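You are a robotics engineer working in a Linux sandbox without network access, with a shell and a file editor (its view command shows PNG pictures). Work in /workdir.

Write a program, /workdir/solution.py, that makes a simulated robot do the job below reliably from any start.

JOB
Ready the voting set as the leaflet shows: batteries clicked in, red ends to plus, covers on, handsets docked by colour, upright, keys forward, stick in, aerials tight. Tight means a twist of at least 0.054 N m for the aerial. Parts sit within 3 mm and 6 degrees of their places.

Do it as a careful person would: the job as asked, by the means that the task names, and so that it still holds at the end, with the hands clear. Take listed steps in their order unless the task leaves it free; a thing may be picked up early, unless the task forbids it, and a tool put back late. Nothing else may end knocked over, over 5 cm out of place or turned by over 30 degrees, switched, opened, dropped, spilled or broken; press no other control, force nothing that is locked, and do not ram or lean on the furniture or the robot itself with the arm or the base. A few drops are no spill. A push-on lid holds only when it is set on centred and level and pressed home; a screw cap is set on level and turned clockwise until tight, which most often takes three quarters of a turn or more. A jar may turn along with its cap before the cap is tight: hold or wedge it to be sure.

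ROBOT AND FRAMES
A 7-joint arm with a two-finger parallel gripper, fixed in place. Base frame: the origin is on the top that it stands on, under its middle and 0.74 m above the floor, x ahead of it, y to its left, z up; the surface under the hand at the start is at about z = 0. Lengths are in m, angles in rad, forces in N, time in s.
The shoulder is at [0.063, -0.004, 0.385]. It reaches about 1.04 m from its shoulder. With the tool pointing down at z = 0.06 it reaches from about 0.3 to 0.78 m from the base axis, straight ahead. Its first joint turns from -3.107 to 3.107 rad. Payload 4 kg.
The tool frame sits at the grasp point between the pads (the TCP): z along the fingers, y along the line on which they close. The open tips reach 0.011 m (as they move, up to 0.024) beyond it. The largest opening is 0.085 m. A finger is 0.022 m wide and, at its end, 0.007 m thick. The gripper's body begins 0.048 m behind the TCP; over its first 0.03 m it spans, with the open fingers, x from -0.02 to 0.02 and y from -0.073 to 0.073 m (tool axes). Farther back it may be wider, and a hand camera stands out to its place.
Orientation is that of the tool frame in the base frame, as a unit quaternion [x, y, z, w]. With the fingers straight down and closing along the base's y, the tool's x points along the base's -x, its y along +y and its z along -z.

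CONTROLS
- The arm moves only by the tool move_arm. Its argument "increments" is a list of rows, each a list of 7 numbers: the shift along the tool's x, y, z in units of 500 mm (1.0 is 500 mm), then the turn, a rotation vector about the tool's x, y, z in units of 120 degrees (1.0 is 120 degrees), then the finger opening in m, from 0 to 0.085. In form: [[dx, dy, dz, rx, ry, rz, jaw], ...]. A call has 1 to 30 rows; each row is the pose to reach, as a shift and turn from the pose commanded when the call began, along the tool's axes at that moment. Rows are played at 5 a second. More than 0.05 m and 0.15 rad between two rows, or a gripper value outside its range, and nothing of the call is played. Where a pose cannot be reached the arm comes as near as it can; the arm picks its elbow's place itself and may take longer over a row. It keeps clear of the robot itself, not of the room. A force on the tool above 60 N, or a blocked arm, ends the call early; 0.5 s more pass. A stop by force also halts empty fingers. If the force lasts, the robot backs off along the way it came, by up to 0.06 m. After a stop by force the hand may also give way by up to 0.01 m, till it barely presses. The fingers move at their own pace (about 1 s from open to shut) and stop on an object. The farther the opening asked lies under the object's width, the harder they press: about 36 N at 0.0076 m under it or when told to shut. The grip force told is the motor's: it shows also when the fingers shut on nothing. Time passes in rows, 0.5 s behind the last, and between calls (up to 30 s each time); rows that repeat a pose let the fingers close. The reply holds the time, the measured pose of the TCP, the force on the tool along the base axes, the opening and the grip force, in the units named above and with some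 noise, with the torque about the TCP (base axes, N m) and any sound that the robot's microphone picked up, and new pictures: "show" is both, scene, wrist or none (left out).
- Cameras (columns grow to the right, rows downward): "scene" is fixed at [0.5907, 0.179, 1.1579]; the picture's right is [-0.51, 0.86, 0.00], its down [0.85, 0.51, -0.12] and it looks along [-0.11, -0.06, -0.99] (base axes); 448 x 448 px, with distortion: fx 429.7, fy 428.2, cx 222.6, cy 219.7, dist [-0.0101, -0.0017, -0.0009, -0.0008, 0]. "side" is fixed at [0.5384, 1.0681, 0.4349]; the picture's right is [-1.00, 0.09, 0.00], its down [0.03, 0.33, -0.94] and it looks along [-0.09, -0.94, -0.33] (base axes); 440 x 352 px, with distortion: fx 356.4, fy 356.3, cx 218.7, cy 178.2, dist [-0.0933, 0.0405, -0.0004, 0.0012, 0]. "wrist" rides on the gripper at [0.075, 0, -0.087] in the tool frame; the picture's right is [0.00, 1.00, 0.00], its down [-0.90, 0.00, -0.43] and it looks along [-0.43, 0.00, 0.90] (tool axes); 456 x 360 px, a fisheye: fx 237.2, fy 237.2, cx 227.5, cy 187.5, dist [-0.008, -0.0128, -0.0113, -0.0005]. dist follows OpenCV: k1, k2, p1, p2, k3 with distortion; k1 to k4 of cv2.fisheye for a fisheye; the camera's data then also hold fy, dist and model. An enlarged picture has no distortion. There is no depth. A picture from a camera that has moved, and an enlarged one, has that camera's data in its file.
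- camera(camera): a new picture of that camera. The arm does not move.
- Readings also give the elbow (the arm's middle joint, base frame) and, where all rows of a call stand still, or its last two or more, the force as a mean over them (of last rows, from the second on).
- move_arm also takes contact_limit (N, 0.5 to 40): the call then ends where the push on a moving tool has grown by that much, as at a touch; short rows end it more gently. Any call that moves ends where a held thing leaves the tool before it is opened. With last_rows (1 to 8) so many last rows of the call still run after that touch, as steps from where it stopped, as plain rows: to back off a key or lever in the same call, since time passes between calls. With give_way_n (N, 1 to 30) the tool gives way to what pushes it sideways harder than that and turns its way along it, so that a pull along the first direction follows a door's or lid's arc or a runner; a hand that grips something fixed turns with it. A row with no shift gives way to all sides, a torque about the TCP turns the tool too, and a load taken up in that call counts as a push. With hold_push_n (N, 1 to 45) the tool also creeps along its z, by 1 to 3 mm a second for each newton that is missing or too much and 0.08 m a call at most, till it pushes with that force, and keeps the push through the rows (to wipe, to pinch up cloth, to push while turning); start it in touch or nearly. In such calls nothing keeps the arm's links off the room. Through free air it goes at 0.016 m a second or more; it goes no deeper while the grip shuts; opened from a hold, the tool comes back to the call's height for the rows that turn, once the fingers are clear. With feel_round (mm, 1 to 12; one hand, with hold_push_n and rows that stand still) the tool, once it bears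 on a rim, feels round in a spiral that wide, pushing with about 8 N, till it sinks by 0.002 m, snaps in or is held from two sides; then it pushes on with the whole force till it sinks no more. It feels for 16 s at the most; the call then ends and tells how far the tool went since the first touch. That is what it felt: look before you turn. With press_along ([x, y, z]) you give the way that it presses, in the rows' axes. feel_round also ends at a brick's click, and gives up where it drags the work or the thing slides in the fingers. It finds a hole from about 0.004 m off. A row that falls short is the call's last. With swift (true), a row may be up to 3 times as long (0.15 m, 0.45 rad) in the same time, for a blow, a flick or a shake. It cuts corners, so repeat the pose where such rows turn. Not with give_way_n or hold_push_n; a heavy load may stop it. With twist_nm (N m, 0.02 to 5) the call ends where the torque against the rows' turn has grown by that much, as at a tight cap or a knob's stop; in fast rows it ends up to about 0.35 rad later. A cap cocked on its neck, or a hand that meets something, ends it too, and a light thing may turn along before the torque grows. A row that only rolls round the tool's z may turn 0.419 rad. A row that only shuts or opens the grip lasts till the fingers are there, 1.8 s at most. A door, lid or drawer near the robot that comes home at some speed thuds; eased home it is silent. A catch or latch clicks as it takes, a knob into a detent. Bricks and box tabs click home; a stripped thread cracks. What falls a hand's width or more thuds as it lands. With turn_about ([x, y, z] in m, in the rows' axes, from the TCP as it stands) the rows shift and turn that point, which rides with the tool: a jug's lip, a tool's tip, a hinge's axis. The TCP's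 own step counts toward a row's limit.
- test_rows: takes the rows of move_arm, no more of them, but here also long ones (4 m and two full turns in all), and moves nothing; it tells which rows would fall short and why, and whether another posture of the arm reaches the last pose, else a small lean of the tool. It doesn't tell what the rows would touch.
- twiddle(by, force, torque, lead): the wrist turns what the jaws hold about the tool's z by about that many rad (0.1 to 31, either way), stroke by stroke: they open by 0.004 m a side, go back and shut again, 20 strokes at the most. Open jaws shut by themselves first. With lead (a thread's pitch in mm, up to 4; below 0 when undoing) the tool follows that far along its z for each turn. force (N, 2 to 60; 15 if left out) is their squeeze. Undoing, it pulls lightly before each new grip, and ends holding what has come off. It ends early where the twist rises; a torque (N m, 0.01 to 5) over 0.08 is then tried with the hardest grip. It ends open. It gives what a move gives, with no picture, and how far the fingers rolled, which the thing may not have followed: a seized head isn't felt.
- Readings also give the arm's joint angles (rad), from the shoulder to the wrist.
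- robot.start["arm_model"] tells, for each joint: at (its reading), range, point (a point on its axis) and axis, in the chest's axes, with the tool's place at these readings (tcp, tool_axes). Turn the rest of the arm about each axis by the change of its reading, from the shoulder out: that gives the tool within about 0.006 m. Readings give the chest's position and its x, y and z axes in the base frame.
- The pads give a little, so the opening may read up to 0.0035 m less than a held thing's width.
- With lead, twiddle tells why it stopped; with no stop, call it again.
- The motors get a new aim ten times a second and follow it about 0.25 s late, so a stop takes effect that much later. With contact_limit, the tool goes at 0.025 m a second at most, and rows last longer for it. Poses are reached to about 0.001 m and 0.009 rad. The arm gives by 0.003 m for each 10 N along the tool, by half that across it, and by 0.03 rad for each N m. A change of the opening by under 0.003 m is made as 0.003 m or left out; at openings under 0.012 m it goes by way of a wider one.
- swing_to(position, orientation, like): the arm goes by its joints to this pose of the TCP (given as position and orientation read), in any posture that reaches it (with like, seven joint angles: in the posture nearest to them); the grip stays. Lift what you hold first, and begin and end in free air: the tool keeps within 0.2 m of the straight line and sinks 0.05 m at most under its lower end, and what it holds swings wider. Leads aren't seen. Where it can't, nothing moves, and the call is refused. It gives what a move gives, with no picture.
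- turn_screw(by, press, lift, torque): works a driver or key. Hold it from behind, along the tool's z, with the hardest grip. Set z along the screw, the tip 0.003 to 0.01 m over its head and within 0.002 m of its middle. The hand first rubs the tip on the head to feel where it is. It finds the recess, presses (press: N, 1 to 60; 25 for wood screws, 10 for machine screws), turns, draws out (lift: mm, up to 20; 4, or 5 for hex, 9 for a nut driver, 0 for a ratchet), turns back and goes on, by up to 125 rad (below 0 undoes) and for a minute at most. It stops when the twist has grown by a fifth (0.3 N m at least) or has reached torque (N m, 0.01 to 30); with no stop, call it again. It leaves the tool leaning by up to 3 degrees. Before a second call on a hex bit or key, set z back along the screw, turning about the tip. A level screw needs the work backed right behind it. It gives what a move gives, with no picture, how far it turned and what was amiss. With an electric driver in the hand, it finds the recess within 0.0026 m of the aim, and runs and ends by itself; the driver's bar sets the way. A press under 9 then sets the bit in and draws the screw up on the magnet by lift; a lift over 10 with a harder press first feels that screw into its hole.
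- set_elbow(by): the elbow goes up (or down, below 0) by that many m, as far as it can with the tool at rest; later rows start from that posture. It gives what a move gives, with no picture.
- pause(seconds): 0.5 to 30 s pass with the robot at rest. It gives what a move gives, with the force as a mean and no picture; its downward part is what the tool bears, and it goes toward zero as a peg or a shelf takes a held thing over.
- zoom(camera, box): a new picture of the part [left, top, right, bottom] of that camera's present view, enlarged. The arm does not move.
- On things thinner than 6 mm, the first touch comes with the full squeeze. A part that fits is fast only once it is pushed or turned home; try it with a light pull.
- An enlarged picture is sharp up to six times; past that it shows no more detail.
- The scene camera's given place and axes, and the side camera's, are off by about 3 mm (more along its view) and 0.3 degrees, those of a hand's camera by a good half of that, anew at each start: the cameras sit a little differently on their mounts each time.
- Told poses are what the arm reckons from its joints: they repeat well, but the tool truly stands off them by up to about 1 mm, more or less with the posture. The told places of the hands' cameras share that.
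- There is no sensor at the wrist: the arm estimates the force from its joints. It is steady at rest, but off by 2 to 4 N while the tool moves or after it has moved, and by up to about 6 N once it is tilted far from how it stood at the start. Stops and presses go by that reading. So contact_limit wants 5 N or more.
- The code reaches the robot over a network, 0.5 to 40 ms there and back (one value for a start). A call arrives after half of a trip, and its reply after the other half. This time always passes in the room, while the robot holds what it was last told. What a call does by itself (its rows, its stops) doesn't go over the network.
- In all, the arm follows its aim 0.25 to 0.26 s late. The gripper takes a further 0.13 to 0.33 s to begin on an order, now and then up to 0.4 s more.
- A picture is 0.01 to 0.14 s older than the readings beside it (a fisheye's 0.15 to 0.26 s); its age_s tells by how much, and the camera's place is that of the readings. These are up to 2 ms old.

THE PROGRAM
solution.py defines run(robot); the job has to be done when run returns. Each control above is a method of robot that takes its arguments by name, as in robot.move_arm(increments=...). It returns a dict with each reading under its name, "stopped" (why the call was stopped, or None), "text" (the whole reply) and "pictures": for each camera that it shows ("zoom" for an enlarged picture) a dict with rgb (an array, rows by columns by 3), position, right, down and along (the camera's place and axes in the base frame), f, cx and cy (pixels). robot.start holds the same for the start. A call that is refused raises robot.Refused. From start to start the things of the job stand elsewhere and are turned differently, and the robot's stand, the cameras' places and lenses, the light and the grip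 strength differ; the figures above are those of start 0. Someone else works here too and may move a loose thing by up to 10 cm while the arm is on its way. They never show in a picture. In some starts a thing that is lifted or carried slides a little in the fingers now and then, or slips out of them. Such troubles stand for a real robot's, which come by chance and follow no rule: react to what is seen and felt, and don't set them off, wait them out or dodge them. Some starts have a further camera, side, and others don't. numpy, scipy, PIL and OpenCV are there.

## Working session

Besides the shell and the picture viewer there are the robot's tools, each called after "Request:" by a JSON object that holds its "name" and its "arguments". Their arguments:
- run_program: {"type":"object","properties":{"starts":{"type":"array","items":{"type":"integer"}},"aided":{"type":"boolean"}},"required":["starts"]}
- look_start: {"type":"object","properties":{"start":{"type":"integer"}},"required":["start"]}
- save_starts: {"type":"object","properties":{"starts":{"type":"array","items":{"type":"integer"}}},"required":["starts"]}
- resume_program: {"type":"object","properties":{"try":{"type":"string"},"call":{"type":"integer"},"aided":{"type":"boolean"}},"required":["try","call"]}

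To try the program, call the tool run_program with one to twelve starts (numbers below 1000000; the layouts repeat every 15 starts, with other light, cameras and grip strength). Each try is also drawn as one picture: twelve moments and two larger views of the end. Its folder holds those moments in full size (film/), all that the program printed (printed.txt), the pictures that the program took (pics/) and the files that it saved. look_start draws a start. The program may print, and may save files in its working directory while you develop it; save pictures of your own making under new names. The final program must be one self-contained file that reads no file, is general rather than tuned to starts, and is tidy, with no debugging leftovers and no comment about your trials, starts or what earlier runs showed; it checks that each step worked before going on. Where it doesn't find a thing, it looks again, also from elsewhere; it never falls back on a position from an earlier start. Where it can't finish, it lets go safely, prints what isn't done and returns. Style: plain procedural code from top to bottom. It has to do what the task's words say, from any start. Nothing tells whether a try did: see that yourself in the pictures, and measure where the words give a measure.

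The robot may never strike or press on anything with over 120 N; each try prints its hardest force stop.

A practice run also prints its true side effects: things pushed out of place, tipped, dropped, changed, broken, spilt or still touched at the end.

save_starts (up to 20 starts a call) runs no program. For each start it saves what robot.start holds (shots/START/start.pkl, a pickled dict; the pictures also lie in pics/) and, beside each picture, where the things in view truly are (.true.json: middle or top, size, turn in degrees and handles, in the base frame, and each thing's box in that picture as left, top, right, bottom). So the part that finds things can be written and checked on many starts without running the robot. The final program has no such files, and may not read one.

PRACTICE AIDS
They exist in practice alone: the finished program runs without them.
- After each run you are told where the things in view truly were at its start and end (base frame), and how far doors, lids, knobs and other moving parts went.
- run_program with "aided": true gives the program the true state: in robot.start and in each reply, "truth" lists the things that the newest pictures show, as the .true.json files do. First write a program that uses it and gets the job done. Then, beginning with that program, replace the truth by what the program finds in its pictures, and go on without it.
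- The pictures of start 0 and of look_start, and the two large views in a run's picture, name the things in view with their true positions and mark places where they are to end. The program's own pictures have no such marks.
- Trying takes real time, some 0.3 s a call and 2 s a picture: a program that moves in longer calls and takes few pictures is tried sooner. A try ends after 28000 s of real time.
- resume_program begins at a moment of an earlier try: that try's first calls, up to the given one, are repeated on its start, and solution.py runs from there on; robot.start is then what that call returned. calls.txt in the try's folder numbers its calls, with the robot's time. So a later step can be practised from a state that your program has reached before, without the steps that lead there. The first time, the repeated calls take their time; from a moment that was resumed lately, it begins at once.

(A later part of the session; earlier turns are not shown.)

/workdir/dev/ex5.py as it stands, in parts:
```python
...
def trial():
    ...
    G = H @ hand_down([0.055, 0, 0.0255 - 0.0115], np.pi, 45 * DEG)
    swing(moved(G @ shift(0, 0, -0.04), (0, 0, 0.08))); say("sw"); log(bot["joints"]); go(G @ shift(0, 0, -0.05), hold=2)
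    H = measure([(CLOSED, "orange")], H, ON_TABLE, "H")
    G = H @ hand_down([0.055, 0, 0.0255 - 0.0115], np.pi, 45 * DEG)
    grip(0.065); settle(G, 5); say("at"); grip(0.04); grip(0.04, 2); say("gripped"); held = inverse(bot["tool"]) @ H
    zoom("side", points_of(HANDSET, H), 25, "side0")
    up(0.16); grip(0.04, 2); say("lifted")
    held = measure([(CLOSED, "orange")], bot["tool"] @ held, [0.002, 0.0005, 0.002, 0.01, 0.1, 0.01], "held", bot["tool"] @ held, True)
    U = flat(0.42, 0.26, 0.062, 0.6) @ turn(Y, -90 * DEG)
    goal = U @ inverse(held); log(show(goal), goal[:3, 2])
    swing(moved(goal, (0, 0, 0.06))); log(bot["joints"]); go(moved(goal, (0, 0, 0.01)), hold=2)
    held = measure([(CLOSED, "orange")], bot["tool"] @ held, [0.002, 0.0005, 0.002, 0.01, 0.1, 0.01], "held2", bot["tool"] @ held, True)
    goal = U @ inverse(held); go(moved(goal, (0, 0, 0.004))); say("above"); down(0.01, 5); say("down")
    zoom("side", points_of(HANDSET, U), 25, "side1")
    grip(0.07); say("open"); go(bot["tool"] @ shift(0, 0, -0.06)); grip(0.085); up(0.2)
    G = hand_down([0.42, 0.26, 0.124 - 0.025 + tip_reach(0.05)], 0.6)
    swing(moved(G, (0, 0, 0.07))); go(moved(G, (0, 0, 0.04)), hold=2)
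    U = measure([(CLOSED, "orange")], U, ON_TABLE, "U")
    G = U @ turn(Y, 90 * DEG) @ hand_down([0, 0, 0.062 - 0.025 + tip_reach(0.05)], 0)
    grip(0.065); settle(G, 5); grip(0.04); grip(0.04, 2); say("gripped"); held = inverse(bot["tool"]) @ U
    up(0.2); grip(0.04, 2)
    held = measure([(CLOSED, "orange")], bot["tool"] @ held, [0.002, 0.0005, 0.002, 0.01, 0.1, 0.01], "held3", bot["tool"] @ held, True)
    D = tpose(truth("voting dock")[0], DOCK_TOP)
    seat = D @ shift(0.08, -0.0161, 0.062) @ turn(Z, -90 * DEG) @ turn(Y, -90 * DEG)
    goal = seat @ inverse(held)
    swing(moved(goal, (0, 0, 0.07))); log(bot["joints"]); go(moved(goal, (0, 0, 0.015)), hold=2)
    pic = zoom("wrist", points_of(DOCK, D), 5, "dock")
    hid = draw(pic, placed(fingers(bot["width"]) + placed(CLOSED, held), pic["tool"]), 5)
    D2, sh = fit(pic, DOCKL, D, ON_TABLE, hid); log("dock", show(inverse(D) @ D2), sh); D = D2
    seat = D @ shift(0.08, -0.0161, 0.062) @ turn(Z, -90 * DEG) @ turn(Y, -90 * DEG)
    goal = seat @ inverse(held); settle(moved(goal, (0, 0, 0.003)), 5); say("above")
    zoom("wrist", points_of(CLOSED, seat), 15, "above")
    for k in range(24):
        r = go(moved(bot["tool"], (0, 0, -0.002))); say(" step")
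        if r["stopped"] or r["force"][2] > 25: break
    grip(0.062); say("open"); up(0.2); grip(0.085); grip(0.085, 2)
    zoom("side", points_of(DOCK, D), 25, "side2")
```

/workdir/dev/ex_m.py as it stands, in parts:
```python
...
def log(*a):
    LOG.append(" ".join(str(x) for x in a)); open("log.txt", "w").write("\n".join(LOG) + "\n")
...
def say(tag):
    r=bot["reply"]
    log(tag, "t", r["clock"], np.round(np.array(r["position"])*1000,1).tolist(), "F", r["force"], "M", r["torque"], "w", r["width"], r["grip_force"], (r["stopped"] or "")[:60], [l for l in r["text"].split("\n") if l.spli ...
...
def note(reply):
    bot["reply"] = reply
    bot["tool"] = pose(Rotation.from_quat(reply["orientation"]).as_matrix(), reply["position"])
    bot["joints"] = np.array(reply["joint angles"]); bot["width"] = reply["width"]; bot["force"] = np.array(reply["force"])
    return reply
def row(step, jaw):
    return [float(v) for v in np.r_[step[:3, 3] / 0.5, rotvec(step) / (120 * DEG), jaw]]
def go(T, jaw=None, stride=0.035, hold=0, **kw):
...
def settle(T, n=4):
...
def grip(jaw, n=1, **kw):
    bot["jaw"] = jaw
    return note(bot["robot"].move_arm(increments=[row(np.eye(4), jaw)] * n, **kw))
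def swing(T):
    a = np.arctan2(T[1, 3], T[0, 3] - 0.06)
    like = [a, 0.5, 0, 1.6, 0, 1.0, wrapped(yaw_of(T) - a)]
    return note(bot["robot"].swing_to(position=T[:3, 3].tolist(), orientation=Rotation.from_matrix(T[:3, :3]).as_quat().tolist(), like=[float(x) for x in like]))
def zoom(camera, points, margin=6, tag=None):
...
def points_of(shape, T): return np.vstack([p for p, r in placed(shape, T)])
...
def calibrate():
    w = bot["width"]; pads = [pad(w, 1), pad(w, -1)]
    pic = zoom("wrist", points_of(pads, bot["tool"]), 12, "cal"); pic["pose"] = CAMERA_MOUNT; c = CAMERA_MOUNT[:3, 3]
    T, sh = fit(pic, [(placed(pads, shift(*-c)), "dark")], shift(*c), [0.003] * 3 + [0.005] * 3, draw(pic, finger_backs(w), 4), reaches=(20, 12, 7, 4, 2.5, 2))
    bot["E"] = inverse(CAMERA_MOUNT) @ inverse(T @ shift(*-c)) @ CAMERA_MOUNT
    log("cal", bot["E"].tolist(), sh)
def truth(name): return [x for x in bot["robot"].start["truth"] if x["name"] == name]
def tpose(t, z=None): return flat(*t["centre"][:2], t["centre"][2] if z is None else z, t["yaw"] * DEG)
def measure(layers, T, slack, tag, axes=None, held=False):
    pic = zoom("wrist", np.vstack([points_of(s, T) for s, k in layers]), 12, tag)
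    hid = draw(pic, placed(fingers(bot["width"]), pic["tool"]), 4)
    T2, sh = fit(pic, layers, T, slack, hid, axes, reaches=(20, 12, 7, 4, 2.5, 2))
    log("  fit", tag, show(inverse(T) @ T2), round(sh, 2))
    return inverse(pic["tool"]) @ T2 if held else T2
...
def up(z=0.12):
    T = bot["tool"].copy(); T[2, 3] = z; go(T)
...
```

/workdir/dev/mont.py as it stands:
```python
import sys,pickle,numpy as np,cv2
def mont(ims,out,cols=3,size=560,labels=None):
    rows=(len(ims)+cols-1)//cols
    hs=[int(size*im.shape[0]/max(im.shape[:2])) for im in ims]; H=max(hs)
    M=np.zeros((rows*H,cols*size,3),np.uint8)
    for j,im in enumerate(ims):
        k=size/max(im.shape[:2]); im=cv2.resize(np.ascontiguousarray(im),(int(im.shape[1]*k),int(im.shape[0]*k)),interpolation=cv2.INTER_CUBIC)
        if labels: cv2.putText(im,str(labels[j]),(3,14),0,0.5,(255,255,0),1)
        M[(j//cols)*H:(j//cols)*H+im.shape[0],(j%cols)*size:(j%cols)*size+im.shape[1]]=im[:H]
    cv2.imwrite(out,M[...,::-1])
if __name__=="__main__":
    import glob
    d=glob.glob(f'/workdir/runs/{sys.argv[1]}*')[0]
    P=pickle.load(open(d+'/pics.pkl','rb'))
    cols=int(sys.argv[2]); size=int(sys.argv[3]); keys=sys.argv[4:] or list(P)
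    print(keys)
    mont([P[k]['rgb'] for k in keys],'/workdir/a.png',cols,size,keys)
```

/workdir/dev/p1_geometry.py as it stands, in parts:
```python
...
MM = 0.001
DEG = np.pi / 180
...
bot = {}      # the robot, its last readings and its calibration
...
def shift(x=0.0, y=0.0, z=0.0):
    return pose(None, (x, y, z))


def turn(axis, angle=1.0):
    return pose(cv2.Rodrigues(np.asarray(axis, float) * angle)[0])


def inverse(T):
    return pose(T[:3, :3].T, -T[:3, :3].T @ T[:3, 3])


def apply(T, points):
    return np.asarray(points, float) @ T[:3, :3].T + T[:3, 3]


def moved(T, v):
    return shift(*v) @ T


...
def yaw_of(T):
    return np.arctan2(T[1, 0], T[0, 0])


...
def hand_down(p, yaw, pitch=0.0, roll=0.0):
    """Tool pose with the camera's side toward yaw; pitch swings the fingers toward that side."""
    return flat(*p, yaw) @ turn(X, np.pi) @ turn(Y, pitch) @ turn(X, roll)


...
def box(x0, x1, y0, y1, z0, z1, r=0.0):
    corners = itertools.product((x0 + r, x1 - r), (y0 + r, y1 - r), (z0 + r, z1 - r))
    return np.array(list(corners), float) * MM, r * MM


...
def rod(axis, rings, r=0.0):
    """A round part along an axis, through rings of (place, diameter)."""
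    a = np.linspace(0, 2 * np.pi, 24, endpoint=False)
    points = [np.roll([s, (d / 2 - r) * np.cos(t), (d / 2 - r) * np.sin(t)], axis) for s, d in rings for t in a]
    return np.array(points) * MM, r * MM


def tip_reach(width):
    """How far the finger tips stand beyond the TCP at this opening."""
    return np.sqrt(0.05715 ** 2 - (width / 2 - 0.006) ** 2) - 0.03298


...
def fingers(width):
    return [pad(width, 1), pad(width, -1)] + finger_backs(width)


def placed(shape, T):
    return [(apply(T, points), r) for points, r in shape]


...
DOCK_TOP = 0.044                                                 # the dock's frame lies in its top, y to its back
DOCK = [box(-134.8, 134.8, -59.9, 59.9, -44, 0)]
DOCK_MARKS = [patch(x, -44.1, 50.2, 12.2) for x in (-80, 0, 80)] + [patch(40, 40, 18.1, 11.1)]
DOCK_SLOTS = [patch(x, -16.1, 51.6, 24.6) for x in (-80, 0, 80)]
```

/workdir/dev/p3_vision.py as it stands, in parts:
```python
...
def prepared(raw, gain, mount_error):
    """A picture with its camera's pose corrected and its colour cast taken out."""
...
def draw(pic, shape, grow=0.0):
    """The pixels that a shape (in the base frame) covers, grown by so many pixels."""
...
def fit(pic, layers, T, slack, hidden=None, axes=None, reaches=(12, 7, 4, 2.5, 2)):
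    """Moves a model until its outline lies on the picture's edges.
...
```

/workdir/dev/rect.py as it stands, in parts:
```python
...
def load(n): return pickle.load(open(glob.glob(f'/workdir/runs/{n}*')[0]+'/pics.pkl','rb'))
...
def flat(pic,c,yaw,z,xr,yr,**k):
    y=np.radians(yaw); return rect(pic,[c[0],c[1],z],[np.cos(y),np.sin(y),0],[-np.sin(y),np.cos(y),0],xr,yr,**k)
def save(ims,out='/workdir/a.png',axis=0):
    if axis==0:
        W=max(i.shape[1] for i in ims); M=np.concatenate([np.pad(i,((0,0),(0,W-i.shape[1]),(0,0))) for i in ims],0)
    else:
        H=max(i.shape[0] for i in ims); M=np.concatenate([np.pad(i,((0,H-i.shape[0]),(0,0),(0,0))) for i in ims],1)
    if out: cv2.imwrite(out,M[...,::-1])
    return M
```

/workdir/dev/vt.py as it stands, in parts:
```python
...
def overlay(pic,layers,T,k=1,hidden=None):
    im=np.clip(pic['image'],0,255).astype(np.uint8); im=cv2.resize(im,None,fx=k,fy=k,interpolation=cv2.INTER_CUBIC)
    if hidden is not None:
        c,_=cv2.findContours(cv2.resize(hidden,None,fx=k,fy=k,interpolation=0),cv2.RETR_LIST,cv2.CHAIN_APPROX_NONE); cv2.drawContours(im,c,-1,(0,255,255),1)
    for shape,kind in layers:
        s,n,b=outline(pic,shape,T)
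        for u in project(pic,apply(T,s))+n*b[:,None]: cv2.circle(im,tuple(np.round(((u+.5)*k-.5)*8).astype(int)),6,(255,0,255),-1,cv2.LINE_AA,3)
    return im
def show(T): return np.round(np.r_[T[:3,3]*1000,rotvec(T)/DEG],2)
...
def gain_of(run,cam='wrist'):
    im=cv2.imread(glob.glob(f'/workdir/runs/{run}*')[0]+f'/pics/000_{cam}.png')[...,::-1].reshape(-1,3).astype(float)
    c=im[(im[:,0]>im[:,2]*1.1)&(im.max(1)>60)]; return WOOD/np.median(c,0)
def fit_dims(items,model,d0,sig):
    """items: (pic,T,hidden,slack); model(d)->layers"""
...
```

View /workdir/a.png

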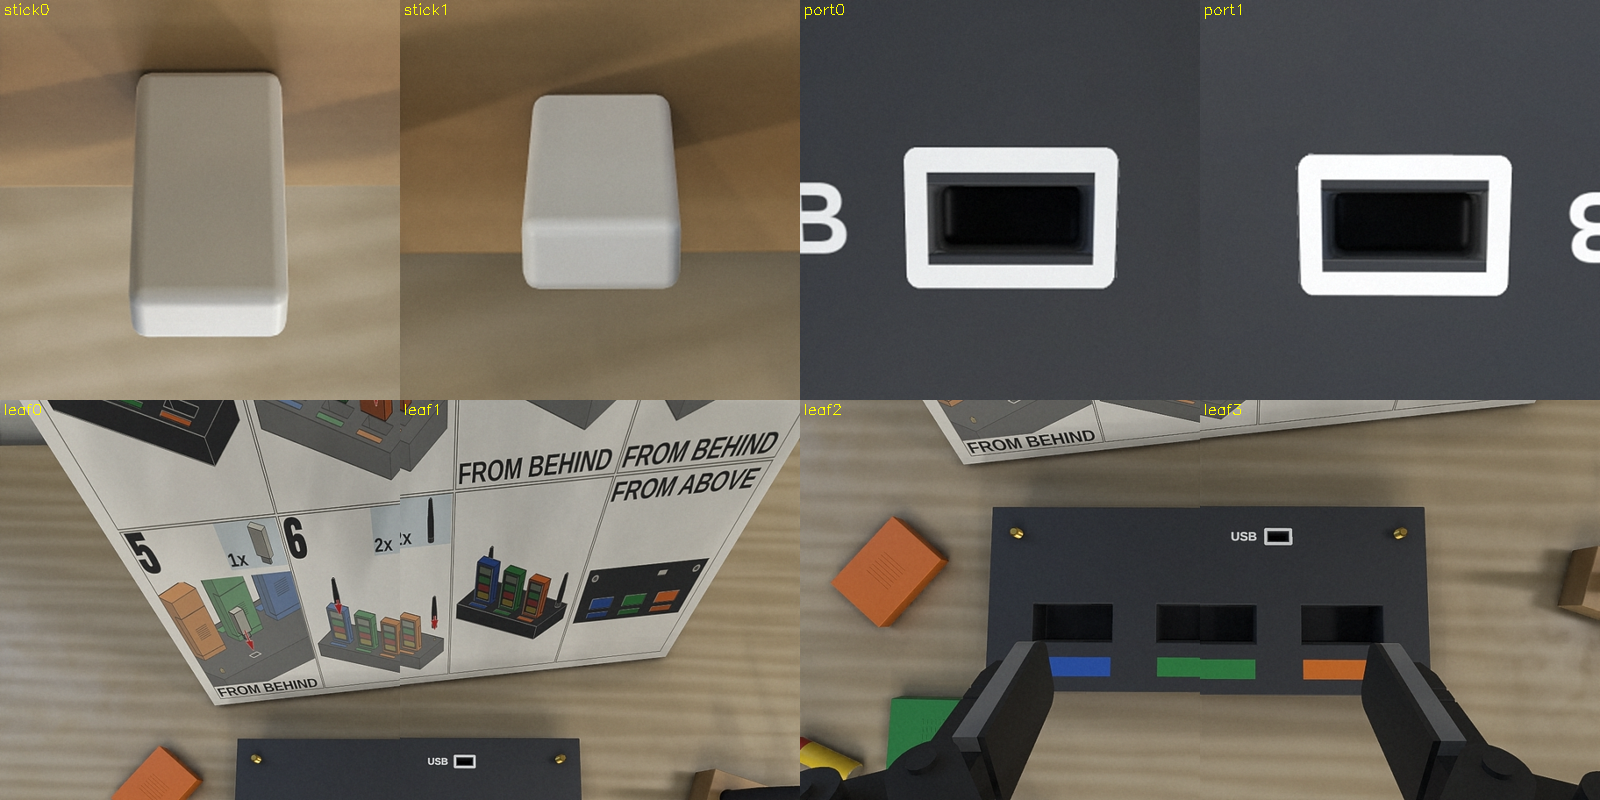

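```bash
cd /workdir/dev; cat > t5.py <<'E'
from vt import *
import rect
P=load('011'); Q=load('014')
def prep(p,run):
    q=prepared(p,gain_of(run),np.eye(4)); q['pose']=p['pose']; return q
S=flat(0.298,-0.232,0.035,-155*DEG)
sl=[0.002,0.002,0.0005,0,0,0.03]
items=[]
for src,run,k in [(P,'011','holder0'),(P,'011','holder1'),(P,'011','S'),(Q,'014','stick0'),(Q,'014','stick1')]:
    pic=prep(src[k],run); items.append((pic,S,draw(pic,placed(fingers(pic['w']),pic['tool']),4),sl))
m=lambda d:[([box(-d[0],d[0],-d[1],d[1],d[2],23,d[3])],'white')]
d,Ts=fit_dims(items,m,[9.5,5,-11,1.2],np.array([1,1,2,1.]))
for T in Ts: print(show(T))
S=Ts[2]
ims=[overlay(items[3][0],m(d),Ts[3])]
# aerial
items=[]
for k in ['holder0','holder1','holder2']:
    pic=prep(P[k],'011')
    for s in (-1,1):
        A=flat(*apply(S,[s*0.05,0,0])[:2],0.0495,0); items.append((pic,A,draw(pic,placed(fingers(pic['w']),pic['tool'])+[(apply(A,box(-12,12,-12,12,-30,-22)[0]),0)],4),[0.003,0.003,0.0003,0,0,0]))
m=lambda d:[([rod(2,[(-28,d[0]),(d[1],d[2]),(d[4],d[3]),(45.5,d[5])])],'dark')]
d,Ts=fit_dims(items,m,[13,0,13,7,43,4],np.array([1,10,1,1,2,2.]))
for T in Ts: print(show(inverse(S)@T)[:3])
ims.append(overlay(items[0][0],m(d),Ts[0]))
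pic=prep(P['holder1'],'011')
items=[(prep(P[k],'011'),S,np.zeros((456,456),np.uint8),sl) for k in ['holder0','holder1','holder2']]
H=flat(*S[:2,3],0,yaw_of(S))
ims.append(overlay(pic,[([box(-70,70,-18,18,0,22)],'')],H))
D=flat(0.532,-0.010,DOCK_TOP,-136*DEG)
p=dict(Q['port0']); p['rgb']=np.clip(255*(p['rgb']/255.)**0.4,0,255).astype(np.uint8); ims.append(p['rgb'])
save(ims,axis=1)
E
python3 t5.py
```

```text
dims [  9.37   4.7  -11.76   0.48] med 0.21
[ 297.46 -232.35   34.88    0.     -0.   -154.62]
[ 297.   -231.66   33.54    0.     -0.   -156.02]
[ 297.45 -231.73   35.48    0.     -0.   -154.51]
[ 297.69 -232.52   35.12   -0.     -0.   -155.  ]
[ 297.15 -231.62   34.95   -0.      0.   -154.85]
dims [13.17 -0.67 13.95  7.93 42.53  4.1 ] med 0.04
[-49.69   0.59  14.07]
[50.07  0.09 14.02]
[-49.99   0.57  14.02]
[49.39  0.08 13.99]
[-50.    -0.07  14.01]
[49.75 -0.45 14.01]
```

View /workdir/a.png

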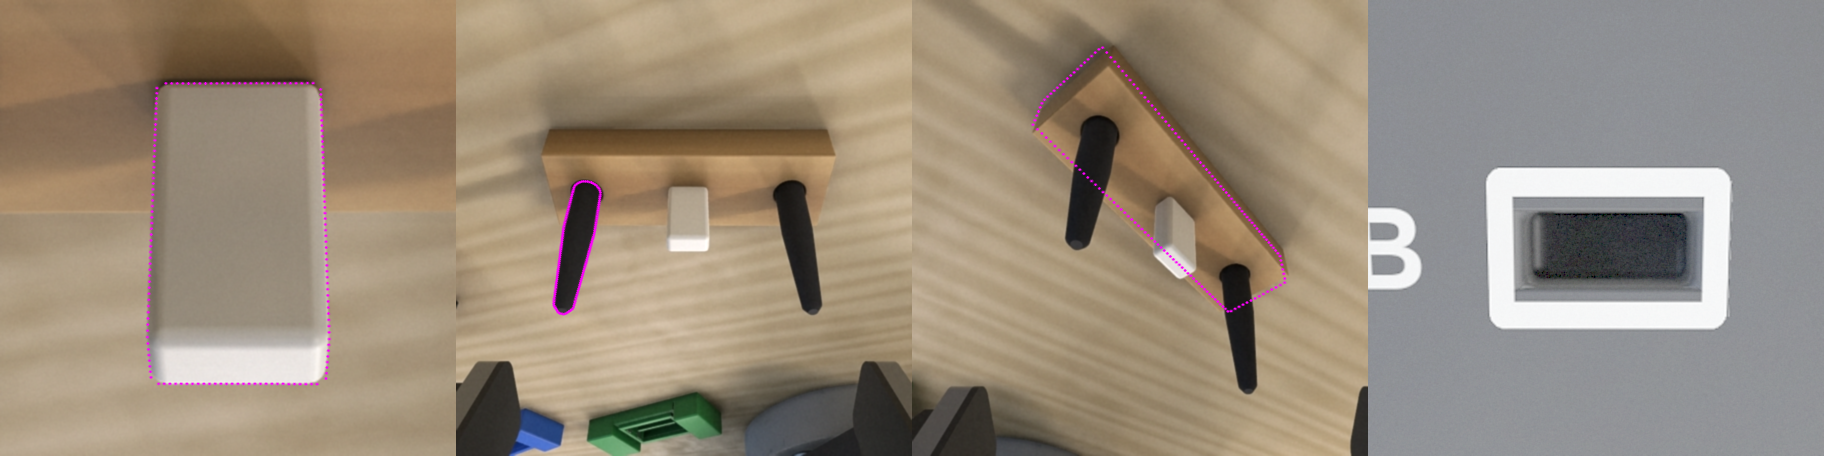

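```bash
cd /workdir/dev; cat > ex10.py <<'E'
DOCKL = [(DOCK, "dark"), (DOCK_MARKS, "bright"), (DOCK_SLOTS, "dark")]
STICK = [box(-9.45, 9.45, -4.75, 4.75, -11.7, 23, 1.0)]
def tr(name, k=0):
    r = bot["robot"].camera(camera="wrist")
    log("   truth", [(t["centre"], t["yaw"], t["tilt"], t["foot_top_z"]) for t in r["truth"] if t["name"] in (name, "voting dock")])
def trial():
    up(0.2)
    S = tpose(truth("receiver stick")[0]); D = tpose(truth("voting dock")[0], DOCK_TOP)
    swing(hand_down([0.4, -0.35, 0.2], yaw_of(S) + np.pi / 2)); grip(0.085, 3); calibrate()
    G = hand_down(S[:3, 3] + [0, 0, 0.023 - 0.022 + tip_reach(0.019)], yaw_of(S) + np.pi / 2)
    go(moved(G, (0, 0, 0.09))); grip(0.03, 2); go(moved(G, (0, 0, 0.04)), hold=2)
    S = measure([(STICK, "white")], S, [0.004, 0.004, 0.0003, 0, 0, 0.05], "S")
    G = hand_down(S[:3, 3] + [0, 0, 0.023 - 0.022 + tip_reach(0.019)], yaw_of(S) + np.pi / 2)
    settle(G, 5); grip(0.01); grip(0.01, 2); say("gripped"); held = inverse(bot["tool"]) @ S; held[1, 3] = 0
    measure([(STICK, "white")], bot["tool"] @ held, [0.0005, 0.002, 0.0005, 0.01, 0.01, 0.01], "held0", bot["tool"] @ held, True)
    up(0.17); grip(0.01, 2)
    measure([(STICK, "white")], bot["tool"] @ held, [0.0005, 0.002, 0.0005, 0.01, 0.01, 0.01], "held", bot["tool"] @ held, True)
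    for flip in (turn(Z, 0), turn(Z, np.pi)):
        goal = D @ shift(0.04, 0.04, 0.023) @ flip @ inverse(held)
        swing(moved(goal, (0, 0, 0.09))); log(bot["joints"]); go(moved(goal, (0, 0, 0.03)), hold=2)
        pic = zoom("wrist", points_of([box(-20, 125, -55, 55, 0, 0)], D), 5, "dock")
        hid = draw(pic, placed(fingers(bot["width"]) + placed(STICK, held), pic["tool"]), 5)
        D2, sh = fit(pic, DOCKL, D, [0.004, 0.004, 0.0005, 0, 0, 0.05], hid); log("dock", show(inverse(D) @ D2), sh); D = D2
        goal = D @ shift(0.04, 0.04, 0.023) @ flip @ inverse(held); settle(moved(goal, (0, 0, 0.002)), 5); say("above"); log(show(goal))
        zoom("wrist", apply(D, [[0.04, 0.04, 0], [0.04, 0.04, 0.03]]), 15)
        f0 = bot["force"].copy(); paid = np.zeros(2)
        for k in range(26):
            f = bot["force"] - f0; side = np.round(f[:2] / 4) * MM
            r = go(moved(bot["tool"], (*side, -0.001))); say(" step")
            if r["stopped"] or r["force"][2] > 26: break
        tr("receiver stick")
        if bot["tool"][2, 3] < goal[2, 3] - 0.009: break
        for k in range(4): go(moved(bot["tool"], (0, 0, 0.005))); say(" pull")
        up(0.17); grip(0.01, 2)
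        measure([(STICK, "white")], bot["tool"] @ held, [0.0005, 0.002, 0.002, 0.05, 0.01, 0.01], "held2", bot["tool"] @ held, True)
    grip(0.03); say("open"); up(0.12); grip(0.03, 2); tr("receiver stick")
    zoom("wrist", apply(D, [[0.04, 0.04, 0], [0.04, 0.04, 0.04]]), 15, "in2"); up(0.2)
E
cat p1_geometry.py p2_arm.py p3_vision.py ex_m.py ex10.py > ../solution.py
```

```text
(no output)
```

Request:
{"name": "run_program", "arguments": {"starts": [8], "aided": true}}

```text
start 8: the program ran to its end; ended at 49 s after 53 calls; force stops 0; side effects: none; picture: runs/015_start8/film.png
truly, at the start (base frame, m): voting dock middle [0.532, -0.01, 0.027], turned -136.0 degrees; blue voting handset middle [0.324, 0.155, 0.012], turned -116.0 degrees; green voting handset middle [0.2, 0.052, 0.012], turned -125.0 degrees; orange voting handset middle [0.452, 0.229, 0.012], turned -25.0 degrees; battery middle [0.586, 0.42, 0.007], turned 54.0 degrees; battery middle [0.644, 0.258, 0.007], turned 21.0 degrees; blue battery cover middle [0.826, 0.295, 0.006], turned 168.0 degrees; battery middle [0.492, 0.409, 0.007], turned 36.0 degrees; battery middle [0.54, 0.369, 0.007], turned 82.0 degrees; green battery cover middle [0.599, 0.189, 0.006], turned -137.0 degrees; battery middle [0.481, 0.32, 0.007], turned -30.0 degrees; battery middle [0.717, 0.296, 0.007], turned 56.0 degrees; orange battery cover middle [0.711, 0.134, 0.006], turned -86.0 degrees; aerial middle [0.343, -0.21, 0.05], turned -155.0 degrees; aerial middle [0.253, -0.253, 0.05], turned -155.0 degrees; receiver stick middle [0.298, -0.232, 0.035], turned -155.0 degrees
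truly, at the end (base frame, m): voting dock middle [0.532, -0.01, 0.027], turned -136.0 degrees; blue voting handset middle [0.324, 0.155, 0.012], turned -116.0 degrees; green voting handset middle [0.2, 0.052, 0.012], turned -125.0 degrees; orange voting handset middle [0.452, 0.229, 0.012], turned -25.0 degrees; battery middle [0.586, 0.42, 0.007], turned 54.0 degrees; battery middle [0.644, 0.258, 0.007], turned 21.0 degrees; blue battery cover middle [0.826, 0.295, 0.006], turned 168.0 degrees; battery middle [0.492, 0.409, 0.007], turned 36.0 degrees; battery middle [0.54, 0.369, 0.007], turned 82.0 degrees; green battery cover middle [0.599, 0.189, 0.006], turned -137.0 degrees; battery middle [0.481, 0.32, 0.007], turned -30.0 degrees; battery middle [0.717, 0.296, 0.007], turned 56.0 degrees; orange battery cover middle [0.711, 0.134, 0.006], turned -86.0 degrees; aerial middle [0.343, -0.21, 0.05], turned -155.0 degrees; aerial middle [0.253, -0.253, 0.05], turned -155.0 degrees; receiver stick middle [0.531, -0.067, 0.058], turned -136.0 degrees
```

```bash
cd /workdir/dev; tail -n +2 ../runs/015_start8/log.txt | cut -c1-170
```

```text
  fit S [0.54, -0.41, -0.21, -0.0, 0.0, 0.21] 0.76
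   settle [[-0.2, -0.2, -0.1, -1.7, 1.1, -8.1], [-0.1, -0.2, -0.0, -1.7, 1.1, 3.6]]
gripped t 18.8 [297.2, -232.0, 59.8] F [-0.6, -1.0, 0.1] M [0.1, -0.37, -0.08] w 0.0187 36.4  
  fit held0 [-0.02, 0.55, 0.21, 0.5, 0.03, -0.01] 0.82
  fit held [0.25, 0.64, 0.13, 0.43, -0.1, -0.06] 0.8
[-0.058  0.658  0.131  1.723 -0.12   0.768 -0.552]
dock [0.25, -0.39, -0.31, -0.0, 0.0, -0.02] 1.0
   settle [[-0.4, 0.2, 0.0, 8.0, -1.6, 7.3], [-0.3, 0.2, -0.1, -0.2, -0.3, -1.6]]
above t 26.9 [530.9, -66.6, 93.6] F [-0.3, -0.6, -0.5] M [0.14, -0.11, -0.25] w 0.0187 36.5  
[530.57, -66.53, 91.7, -165.7, 70.01, 0.03]
 step t 27.6 [530.8, -66.6, 92.5] F [0.3, -0.7, -0.9] M [0.1, -0.04, -0.26] w 0.0187 36.2  
 step t 28.3 [531.2, -66.6, 91.8] F [-0.1, -1.7, 0.4] M [0.19, -0.13, -0.32] w 0.0187 36.1  
 step t 29.1 [531.2, -66.6, 91.8] F [-0.4, -1.6, 1.8] M [0.17, -0.11, -0.32] w 0.0187 36.4  
 step t 29.8 [531.3, -66.6, 91.7] F [-1.2, -1.6, 4.0] M [0.2, -0.1, -0.31] w 0.0187 36.4  
 step t 30.5 [531.3, -66.7, 91.7] F [-1.9, -1.5, 5.9] M [0.21, -0.08, -0.32] w 0.0187 36.4  
 step t 31.2 [531.3, -66.7, 91.7] F [-2.5, -1.4, 8.0] M [0.2, -0.06, -0.32] w 0.0187 36.2  
 step t 32.0 [531.0, -67.1, 89.8] F [0.1, -0.8, 5.8] M [0.12, -0.16, -0.3] w 0.0187 35.7  
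 step t 32.7 [531.0, -67.0, 89.6] F [-0.7, -1.4, 7.4] M [0.1, -0.13, -0.29] w 0.0187 36.5  
 step t 33.4 [531.0, -67.0, 88.3] F [-0.6, -1.2, 7.4] M [0.11, -0.1, -0.24] w 0.0187 36.0  
 step t 34.1 [531.1, -67.0, 88.2] F [-1.3, -1.2, 10.0] M [0.12, -0.05, -0.24] w 0.0187 36.3  
 step t 34.9 [531.1, -67.0, 88.2] F [-1.4, -1.3, 9.9] M [0.12, -0.07, -0.25] w 0.0187 36.2  
 step t 35.6 [531.1, -67.0, 87.9] F [-1.9, -1.0, 11.7] M [0.16, -0.05, -0.24] w 0.0187 36.1  
 step t 36.3 [531.1, -67.0, 87.5] F [-1.9, -0.3, 13.5] M [0.17, -0.07, -0.23] w 0.0187 36.1  
 step t 37.0 [531.1, -67.0, 87.2] F [-2.5, -0.4, 15.5] M [0.2, -0.07, -0.23] w 0.0187 36.0  
 step t 37.8 [531.0, -67.0, 87.1] F [-1.6, -0.9, 15.5] M [0.16, -0.11, -0.23] w 0.0187 36.4  
 step t 38.5 [531.0, -66.9, 86.9] F [-2.2, -0.9, 17.2] M [0.16, -0.09, -0.23] w 0.0187 35.7  
 step t 39.2 [531.0, -66.9, 86.6] F [-2.9, -0.9, 20.1] M [0.17, -0.05, -0.21] w 0.0187 36.5  
 step t 39.9 [530.8, -67.0, 82.4] F [1.7, -1.2, 13.6] M [0.19, -0.01, -0.11] w 0.0187 36.2  ['heard: snap']
 step t 40.7 [530.9, -67.0, 82.4] F [0.7, -1.9, 15.8] M [0.16, 0.04, -0.11] w 0.0187 36.5  
 step t 41.4 [530.9, -67.0, 82.3] F [0.0, -1.8, 17.9] M [0.15, 0.07, -0.1] w 0.0187 37.0  
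 step t 42.1 [530.9, -67.0, 82.3] F [-0.7, -1.6, 20.0] M [0.16, 0.11, -0.11] w 0.0187 36.6  
 step t 42.8 [531.0, -67.0, 82.3] F [-1.3, -1.7, 22.0] M [0.16, 0.16, -0.1] w 0.0187 36.5  
 step t 43.6 [531.0, -67.0, 82.3] F [-1.9, -1.6, 24.1] M [0.16, 0.18, -0.11] w 0.0187 36.3  
 step t 44.3 [531.1, -67.0, 82.3] F [-2.5, -1.4, 26.2] M [0.14, 0.21, -0.12] w 0.0187 36.5  
   truth [([0.532, -0.01, 0.027], -136.0, 0, [0.0, 0.053]), ([0.531, -0.067, 0.058], -136.0, 0, [0.035, 0.081])]
open t 45.9 [530.8, -66.9, 82.1] F [0.5, -1.1, 0.4] M [0.26, -0.06, -0.12] w 0.0297 0.1  
   truth [([0.532, -0.01, 0.027], -136.0, 0, [0.0, 0.053]), ([0.531, -0.067, 0.058], -136.0, 0, [0.035, 0.081])]
```

```bash
cd /workdir/dev; python3 - <<'E'
s=open('ex5.py').read()
s=s[s.index('CLOSED'):]
s=s.replace("U = flat(0.42, 0.26, 0.062, 0.6)","U = flat(0.40, 0.50, 0.062, 0.9)").replace("G = hand_down([0.42, 0.26, 0.124 - 0.025 + tip_reach(0.05)], 0.6)","G = hand_down([0.40, 0.50, 0.124 - 0.025 + tip_reach(0.05)], 0.9)")
s=s.replace('grip(0.07); say("open");','grip(0.07); say("open"); tr("orange voting handset");')
s=s.replace('''        r = go(moved(bot["tool"], (0, 0, -0.002))); say(" step")''','''        r = go(moved(bot["tool"], (*np.round((bot["force"] - f0)[:2] / 4) * MM, -0.002))); say(" step")''').replace("    for k in range(24):","    f0 = bot['force'].copy()\n    for k in range(28):")
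s='''def tr(name, k=0):
    r = bot["robot"].camera(camera="wrist")
    log("   truth", [(t["centre"], t["yaw"], t["tilt"], t["foot_top_z"]) for t in r["truth"] if t["name"] in (name, "voting dock")])
'''+s+'    tr("orange voting handset")\n'
open('ex5.py','w').write(s)
E
cat p1_geometry.py p2_arm.py p3_vision.py ex_m.py ex5.py > ../solution.py
```

```text
(no output)
```

Request:
{"name": "resume_program", "arguments": {"try": "007_start8", "call": 214, "aided": true}}

```text
start 8: the program ran to its end; ended at 283 s after 59 calls; force stops 0; side effects: none; picture: runs/016_start8/film.png
truly, at the start (base frame, m): voting dock middle [0.532, -0.01, 0.027], turned -136.0 degrees; blue voting handset middle [0.324, 0.155, 0.012], turned -116.0 degrees; green voting handset middle [0.2, 0.052, 0.012], turned -125.0 degrees; orange voting handset middle [0.452, 0.229, 0.012], turned -25.0 degrees; battery middle [0.586, 0.42, 0.007], turned 54.0 degrees; battery middle [0.644, 0.258, 0.007], turned 21.0 degrees; blue battery cover middle [0.826, 0.295, 0.006], turned 168.0 degrees; battery middle [0.492, 0.409, 0.007], turned 36.0 degrees; battery middle [0.54, 0.369, 0.007], turned 82.0 degrees; green battery cover middle [0.599, 0.189, 0.006], turned -137.0 degrees; battery middle [0.481, 0.32, 0.007], turned -30.0 degrees; battery middle [0.717, 0.296, 0.007], turned 56.0 degrees; orange battery cover middle [0.711, 0.134, 0.006], turned -86.0 degrees; aerial middle [0.343, -0.21, 0.05], turned -155.0 degrees; aerial middle [0.253, -0.253, 0.05], turned -155.0 degrees; receiver stick middle [0.298, -0.232, 0.035], turned -155.0 degrees
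truly, at the end (base frame, m): voting dock middle [0.532, -0.01, 0.027], turned -136.0 degrees; blue voting handset middle [0.324, 0.155, 0.012], turned -116.0 degrees; green voting handset middle [0.2, 0.052, 0.012], turned -125.0 degrees; orange voting handset middle [0.393, 0.018, 0.034], turned 134.0 degrees; battery middle [0.586, 0.42, 0.007], turned 54.0 degrees; battery middle [0.644, 0.258, 0.007], turned 21.0 degrees; blue battery cover middle [0.826, 0.295, 0.006], turned 168.0 degrees; battery middle [0.48, 0.426, 0.007], turned 36.0 degrees; green battery cover middle [0.599, 0.189, 0.006], turned -137.0 degrees; battery middle [0.717, 0.296, 0.007], turned 56.0 degrees; orange battery cover middle [0.39, 0.022, 0.039], turned -46.0 degrees; aerial middle [0.343, -0.21, 0.05], turned -155.0 degrees; aerial middle [0.253, -0.253, 0.05], turned -155.0 degrees; receiver stick middle [0.298, -0.232, 0.035], turned -155.0 degrees; leaflet middle [0.672, -0.184, 0.133], turned -129.0 degrees; aerial rack middle [0.298, -0.232, 0.011], turned -155.0 degrees
```

```bash
cd /workdir/dev; tail -n +2 ../runs/016_start8/log.txt | cut -c1-170;  python3 mont.py 016 5 320
```

```text
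sw t 223.1 [530.1, 197.1, 134.0] F [-1.1, 0.6, -1.0] M [0.01, -0.14, -0.24] w 0.0851 0.1  
[ 0.031  1.309 -0.38   0.798 -0.101  1.693  2.463]
  fit H [0.21, -0.02, -0.43, -0.0, -0.0, -0.14] 0.97
   settle [[0.1, 0.3, 0.1, -1.5, -0.7, 1.7]]
at t 227.1 [505.0, 208.2, 25.1] F [1.1, -1.4, -0.1] M [0.1, -0.09, -0.29] w 0.0651 0.1  
gripped t 229.4 [505.0, 208.2, 25.0] F [1.2, -1.3, 0.0] M [0.09, -0.08, -0.29] w 0.0499 39.5  
lifted t 231.7 [505.1, 208.6, 160.4] F [-0.5, 0.3, -1.1] M [-0.12, -0.2, -0.12] w 0.0499 39.1  
  fit held [-0.35, -0.43, 0.23, 0.16, -0.8, 0.04] 0.91
[392.27, 490.18, 118.01, -60.18, 124.4, 24.37] [ 0.43415411  0.54619856 -0.71630218]
[ 1.408  0.787  0.559  2.112  0.443 -0.503  2.409]
  fit held2 [-0.36, 0.02, 0.63, -0.05, -0.72, 0.04] 0.99
above t 240.7 [393.8, 490.2, 122.4] F [0.4, -0.9, -3.0] M [0.09, 0.02, -0.05] w 0.0499 39.3  
down t 242.5 [392.7, 491.3, 118.0] F [0.4, -0.8, -0.9] M [0.1, -0.02, -0.1] w 0.0499 39.2 stopped in row 6: the force on the tool changed by as much a ["stopped in row 6:
open t 243.7 [392.7, 491.3, 118.0] F [0.5, -0.5, -1.4] M [0.1, -0.05, -0.1] w 0.0704 0.0  
   truth [([0.532, -0.01, 0.027], -136.0, 0, [0.0, 0.053]), ([0.4, 0.5, 0.062], -129.0, 90, [0.0, 0.124])]
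  fit U [0.12, 0.38, 0.63, -0.49, -0.0, 0.0] 0.76
   settle [[0.2, 0.1, -0.1, -3.6, -1.7, 1.9]]
gripped t 260.2 [399.2, 499.7, 120.1] F [0.6, -1.1, 0.0] M [0.02, -0.03, -0.07] w 0.0499 38.7  
  fit held3 [-1.21, 0.27, 0.1, -0.05, -0.11, 0.17] 1.0
[-0.298  0.468 -0.229  1.88   0.148  0.817  2.327]
dock [0.39, 0.32, 0.11, -0.0, 0.0, -0.07] 0.9682835820895522
   settle [[0.3, 0.0, 0.0, -3.3, 3.3, -2.1]]
above t 271.7 [463.8, -55.0, 168.1] F [0.5, -0.1, -1.1] M [-0.01, -0.13, -0.21] w 0.0499 39.2  
 step t 272.5 [464.0, -55.1, 166.1] F [0.2, -0.5, -1.9] M [0.05, -0.23, -0.14] w 0.0499 38.9  
 step t 273.2 [464.0, -55.1, 165.3] F [0.2, -0.6, 0.6] M [0.07, -0.31, -0.12] w 0.0499 38.7  
 step t 273.9 [464.1, -55.2, 165.3] F [-0.9, -0.7, 4.7] M [0.09, -0.26, -0.11] w 0.0499 39.4  
 step t 274.6 [464.1, -55.2, 165.3] F [-2.1, -0.7, 9.1] M [0.13, -0.23, -0.09] w 0.0499 38.8  
 step t 275.4 [464.2, -55.2, 165.3] F [-2.0, -2.0, 12.5] M [-0.01, -0.29, -0.11] w 0.0499 38.5  
 step t 276.1 [464.0, -55.2, 165.2] F [-0.2, -0.5, 14.2] M [-0.08, -0.17, -0.07] w 0.0499 39.1  
 step t 276.8 [464.2, -55.3, 165.1] F [-3.6, -1.5, 22.1] M [0.03, -0.37, 0.01] w 0.0499 38.8  
 step t 277.5 [463.8, -54.8, 164.8] F [-4.3, -1.9, 25.8] M [0.12, -0.4, -0.17] w 0.0499 39.1  
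open t 279.3 [463.6, -54.6, 164.7] F [-0.3, -1.1, 0.1] M [0.04, -0.32, -0.21] w 0.062 0.0  
   truth [([0.532, -0.01, 0.027], -136.0, 0, [0.0, 0.053]), ([0.393, 0.018, 0.034], 134.0, 22, [0.0, 0.068])]
['cal', 'H', 'side0', 'held', 'held2', 'side1', 'U', 'held3', 'dock', 'above', 'side2']
```

View /workdir/a.png

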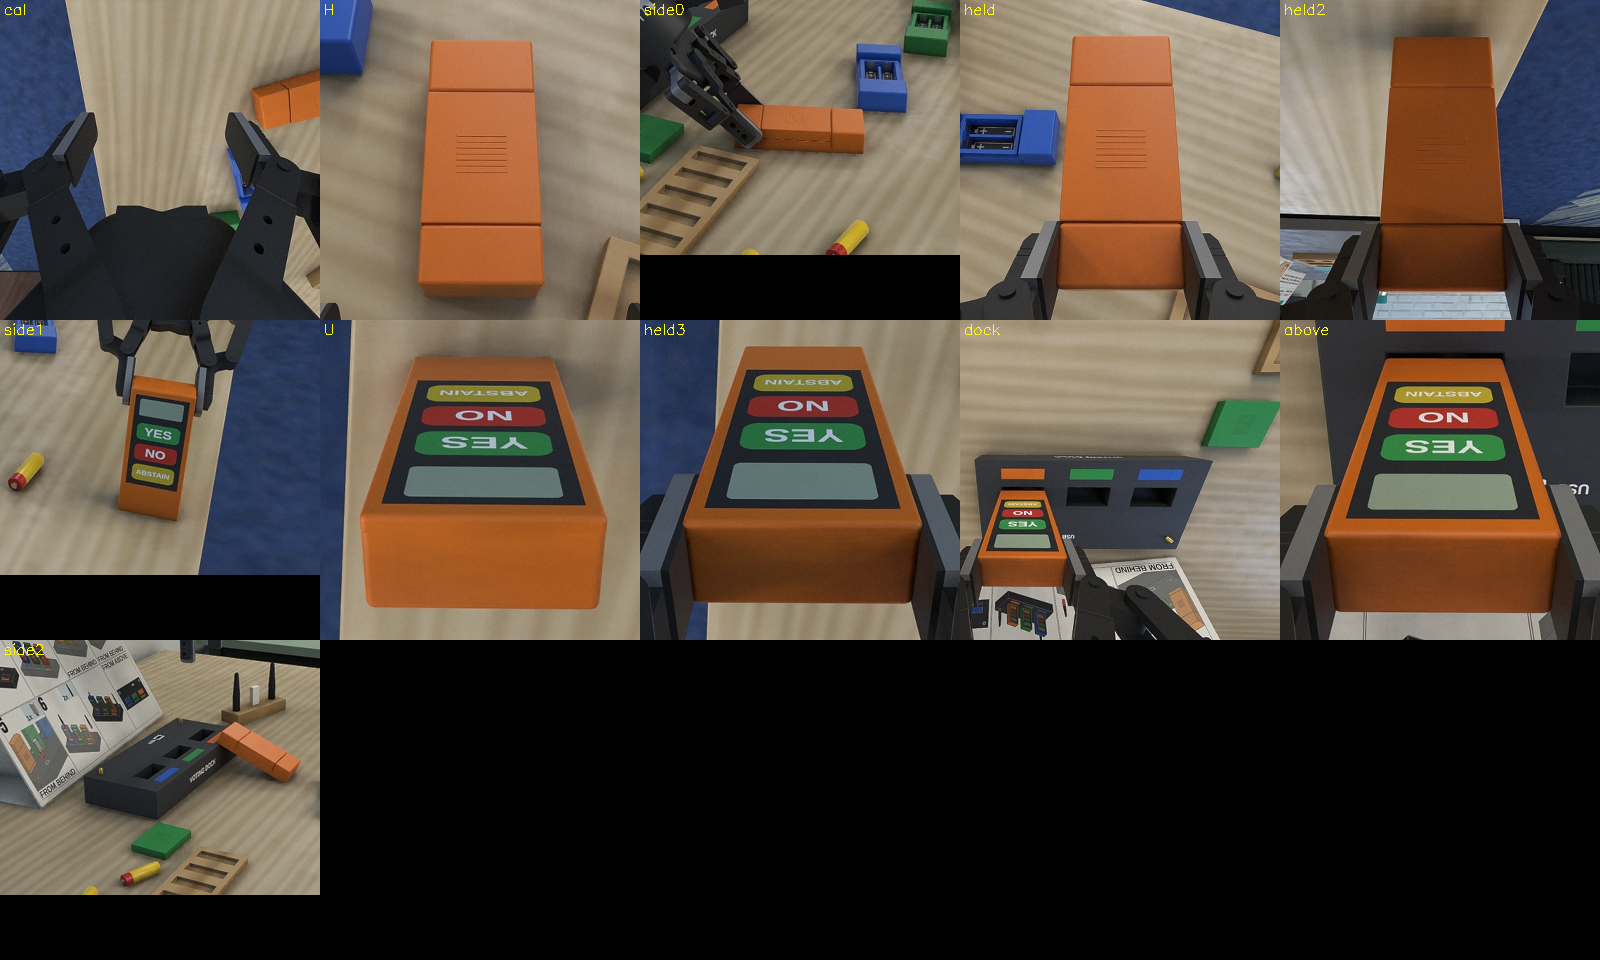

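```bash
cd /workdir/dev; tail -22 ../runs/016_start8/calls.txt | tr '\n' ';'; cat > ex11.py <<'E'
def tr(name, k=0):
    r = bot["robot"].camera(camera="wrist")
    log("   truth", [(t["centre"], t["yaw"], t["tilt"], t["foot_top_z"]) for t in r["truth"] if t["name"] in (name, "voting dock")])
def trial():
    bot["jaw"] = 0.04; say("start"); T0 = bot["tool"].copy()
    for off in [(0, 0), (0.001, 0), (-0.002, 0.001), (0.0, -0.002)]:
        settle(T0 @ shift(*off)); say("above")
        r = note(bot["robot"].move_arm(increments=[row(np.eye(4), 0.04)] * 5, hold_push_n=10, feel_round=3)); say("feel"); log(r["text"].split("chest axes")[1][60:]); log(show(inverse(T0) @ bot["tool"]))
        tr("orange voting handset")
        if off[1] < 0: break
        go(moved(bot["tool"], (0, 0, T0[2, 3] - bot["tool"][2, 3] + 0.002)), stride=0.008); say("out")
    f0 = bot["force"].copy()
    for k in range(10):
        r = go(moved(bot["tool"], (*np.round((bot["force"] - f0)[:2] / 4) * MM, -0.002))); say(" step")
        if r["stopped"] or r["force"][2] > 25: break
    grip(0.062); say("open"); up(0.2); grip(0.085); grip(0.085, 2); tr("orange voting handset")
E
cat p1_geometry.py p2_arm.py p3_vision.py ex_m.py ex11.py > ../solution.py
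```

```text
252 261.3 s move_arm;253 262.2 s move_arm;254 262.3 s zoom;255 269.4 s swing_to;256 270.7 s move_arm;257 270.7 s zoom;258 271.7 s move_arm;259 271.7 s zoom;260 272.5 s move_arm;261 273.2 s move_arm;262 273.9 s move_arm;263 274.6 s move_arm;264 275.4 s move_arm;265 276.1 s move_arm;266 276.8 s move_arm;267 277.5 s move_arm;268 279.3 s move_arm;269 280.4 s move_arm;270 281.7 s move_arm;271 282.7 s move_arm;272 282.7 s zoom;273 282.7 s camera;
```

Request:
{"name": "resume_program", "arguments": {"try": "016_start8", "call": 259, "aided": true}}

```text
start 8: the program ran to its end; ended at 345 s after 37 calls; force stops 0; side effects: none; picture: runs/017_start8/film.png
truly, at the start (base frame, m): voting dock middle [0.532, -0.01, 0.027], turned -136.0 degrees; blue voting handset middle [0.324, 0.155, 0.012], turned -116.0 degrees; green voting handset middle [0.2, 0.052, 0.012], turned -125.0 degrees; orange voting handset middle [0.452, 0.229, 0.012], turned -25.0 degrees; battery middle [0.586, 0.42, 0.007], turned 54.0 degrees; battery middle [0.644, 0.258, 0.007], turned 21.0 degrees; blue battery cover middle [0.826, 0.295, 0.006], turned 168.0 degrees; battery middle [0.492, 0.409, 0.007], turned 36.0 degrees; battery middle [0.54, 0.369, 0.007], turned 82.0 degrees; green battery cover middle [0.599, 0.189, 0.006], turned -137.0 degrees; battery middle [0.481, 0.32, 0.007], turned -30.0 degrees; battery middle [0.717, 0.296, 0.007], turned 56.0 degrees; orange battery cover middle [0.711, 0.134, 0.006], turned -86.0 degrees; aerial middle [0.343, -0.21, 0.05], turned -155.0 degrees; aerial middle [0.253, -0.253, 0.05], turned -155.0 degrees; receiver stick middle [0.298, -0.232, 0.035], turned -155.0 degrees
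truly, at the end (base frame, m): voting dock middle [0.532, -0.01, 0.027], turned -136.0 degrees; blue voting handset middle [0.324, 0.155, 0.012], turned -116.0 degrees; green voting handset middle [0.2, 0.052, 0.012], turned -125.0 degrees; orange voting handset middle [0.464, -0.054, 0.083], turned -46.0 degrees; battery middle [0.586, 0.42, 0.007], turned 54.0 degrees; battery middle [0.644, 0.258, 0.007], turned 21.0 degrees; blue battery cover middle [0.826, 0.295, 0.006], turned 168.0 degrees; battery middle [0.48, 0.426, 0.007], turned 36.0 degrees; green battery cover middle [0.599, 0.189, 0.006], turned -137.0 degrees; battery middle [0.717, 0.296, 0.007], turned 56.0 degrees; orange battery cover middle [0.468, -0.058, 0.086], turned 135.0 degrees; aerial middle [0.343, -0.21, 0.05], turned -155.0 degrees; aerial middle [0.253, -0.253, 0.05], turned -155.0 degrees; receiver stick middle [0.298, -0.232, 0.035], turned -155.0 degrees; leaflet middle [0.672, -0.184, 0.133], turned -129.0 degrees; aerial rack middle [0.298, -0.232, 0.011], turned -155.0 degrees
```

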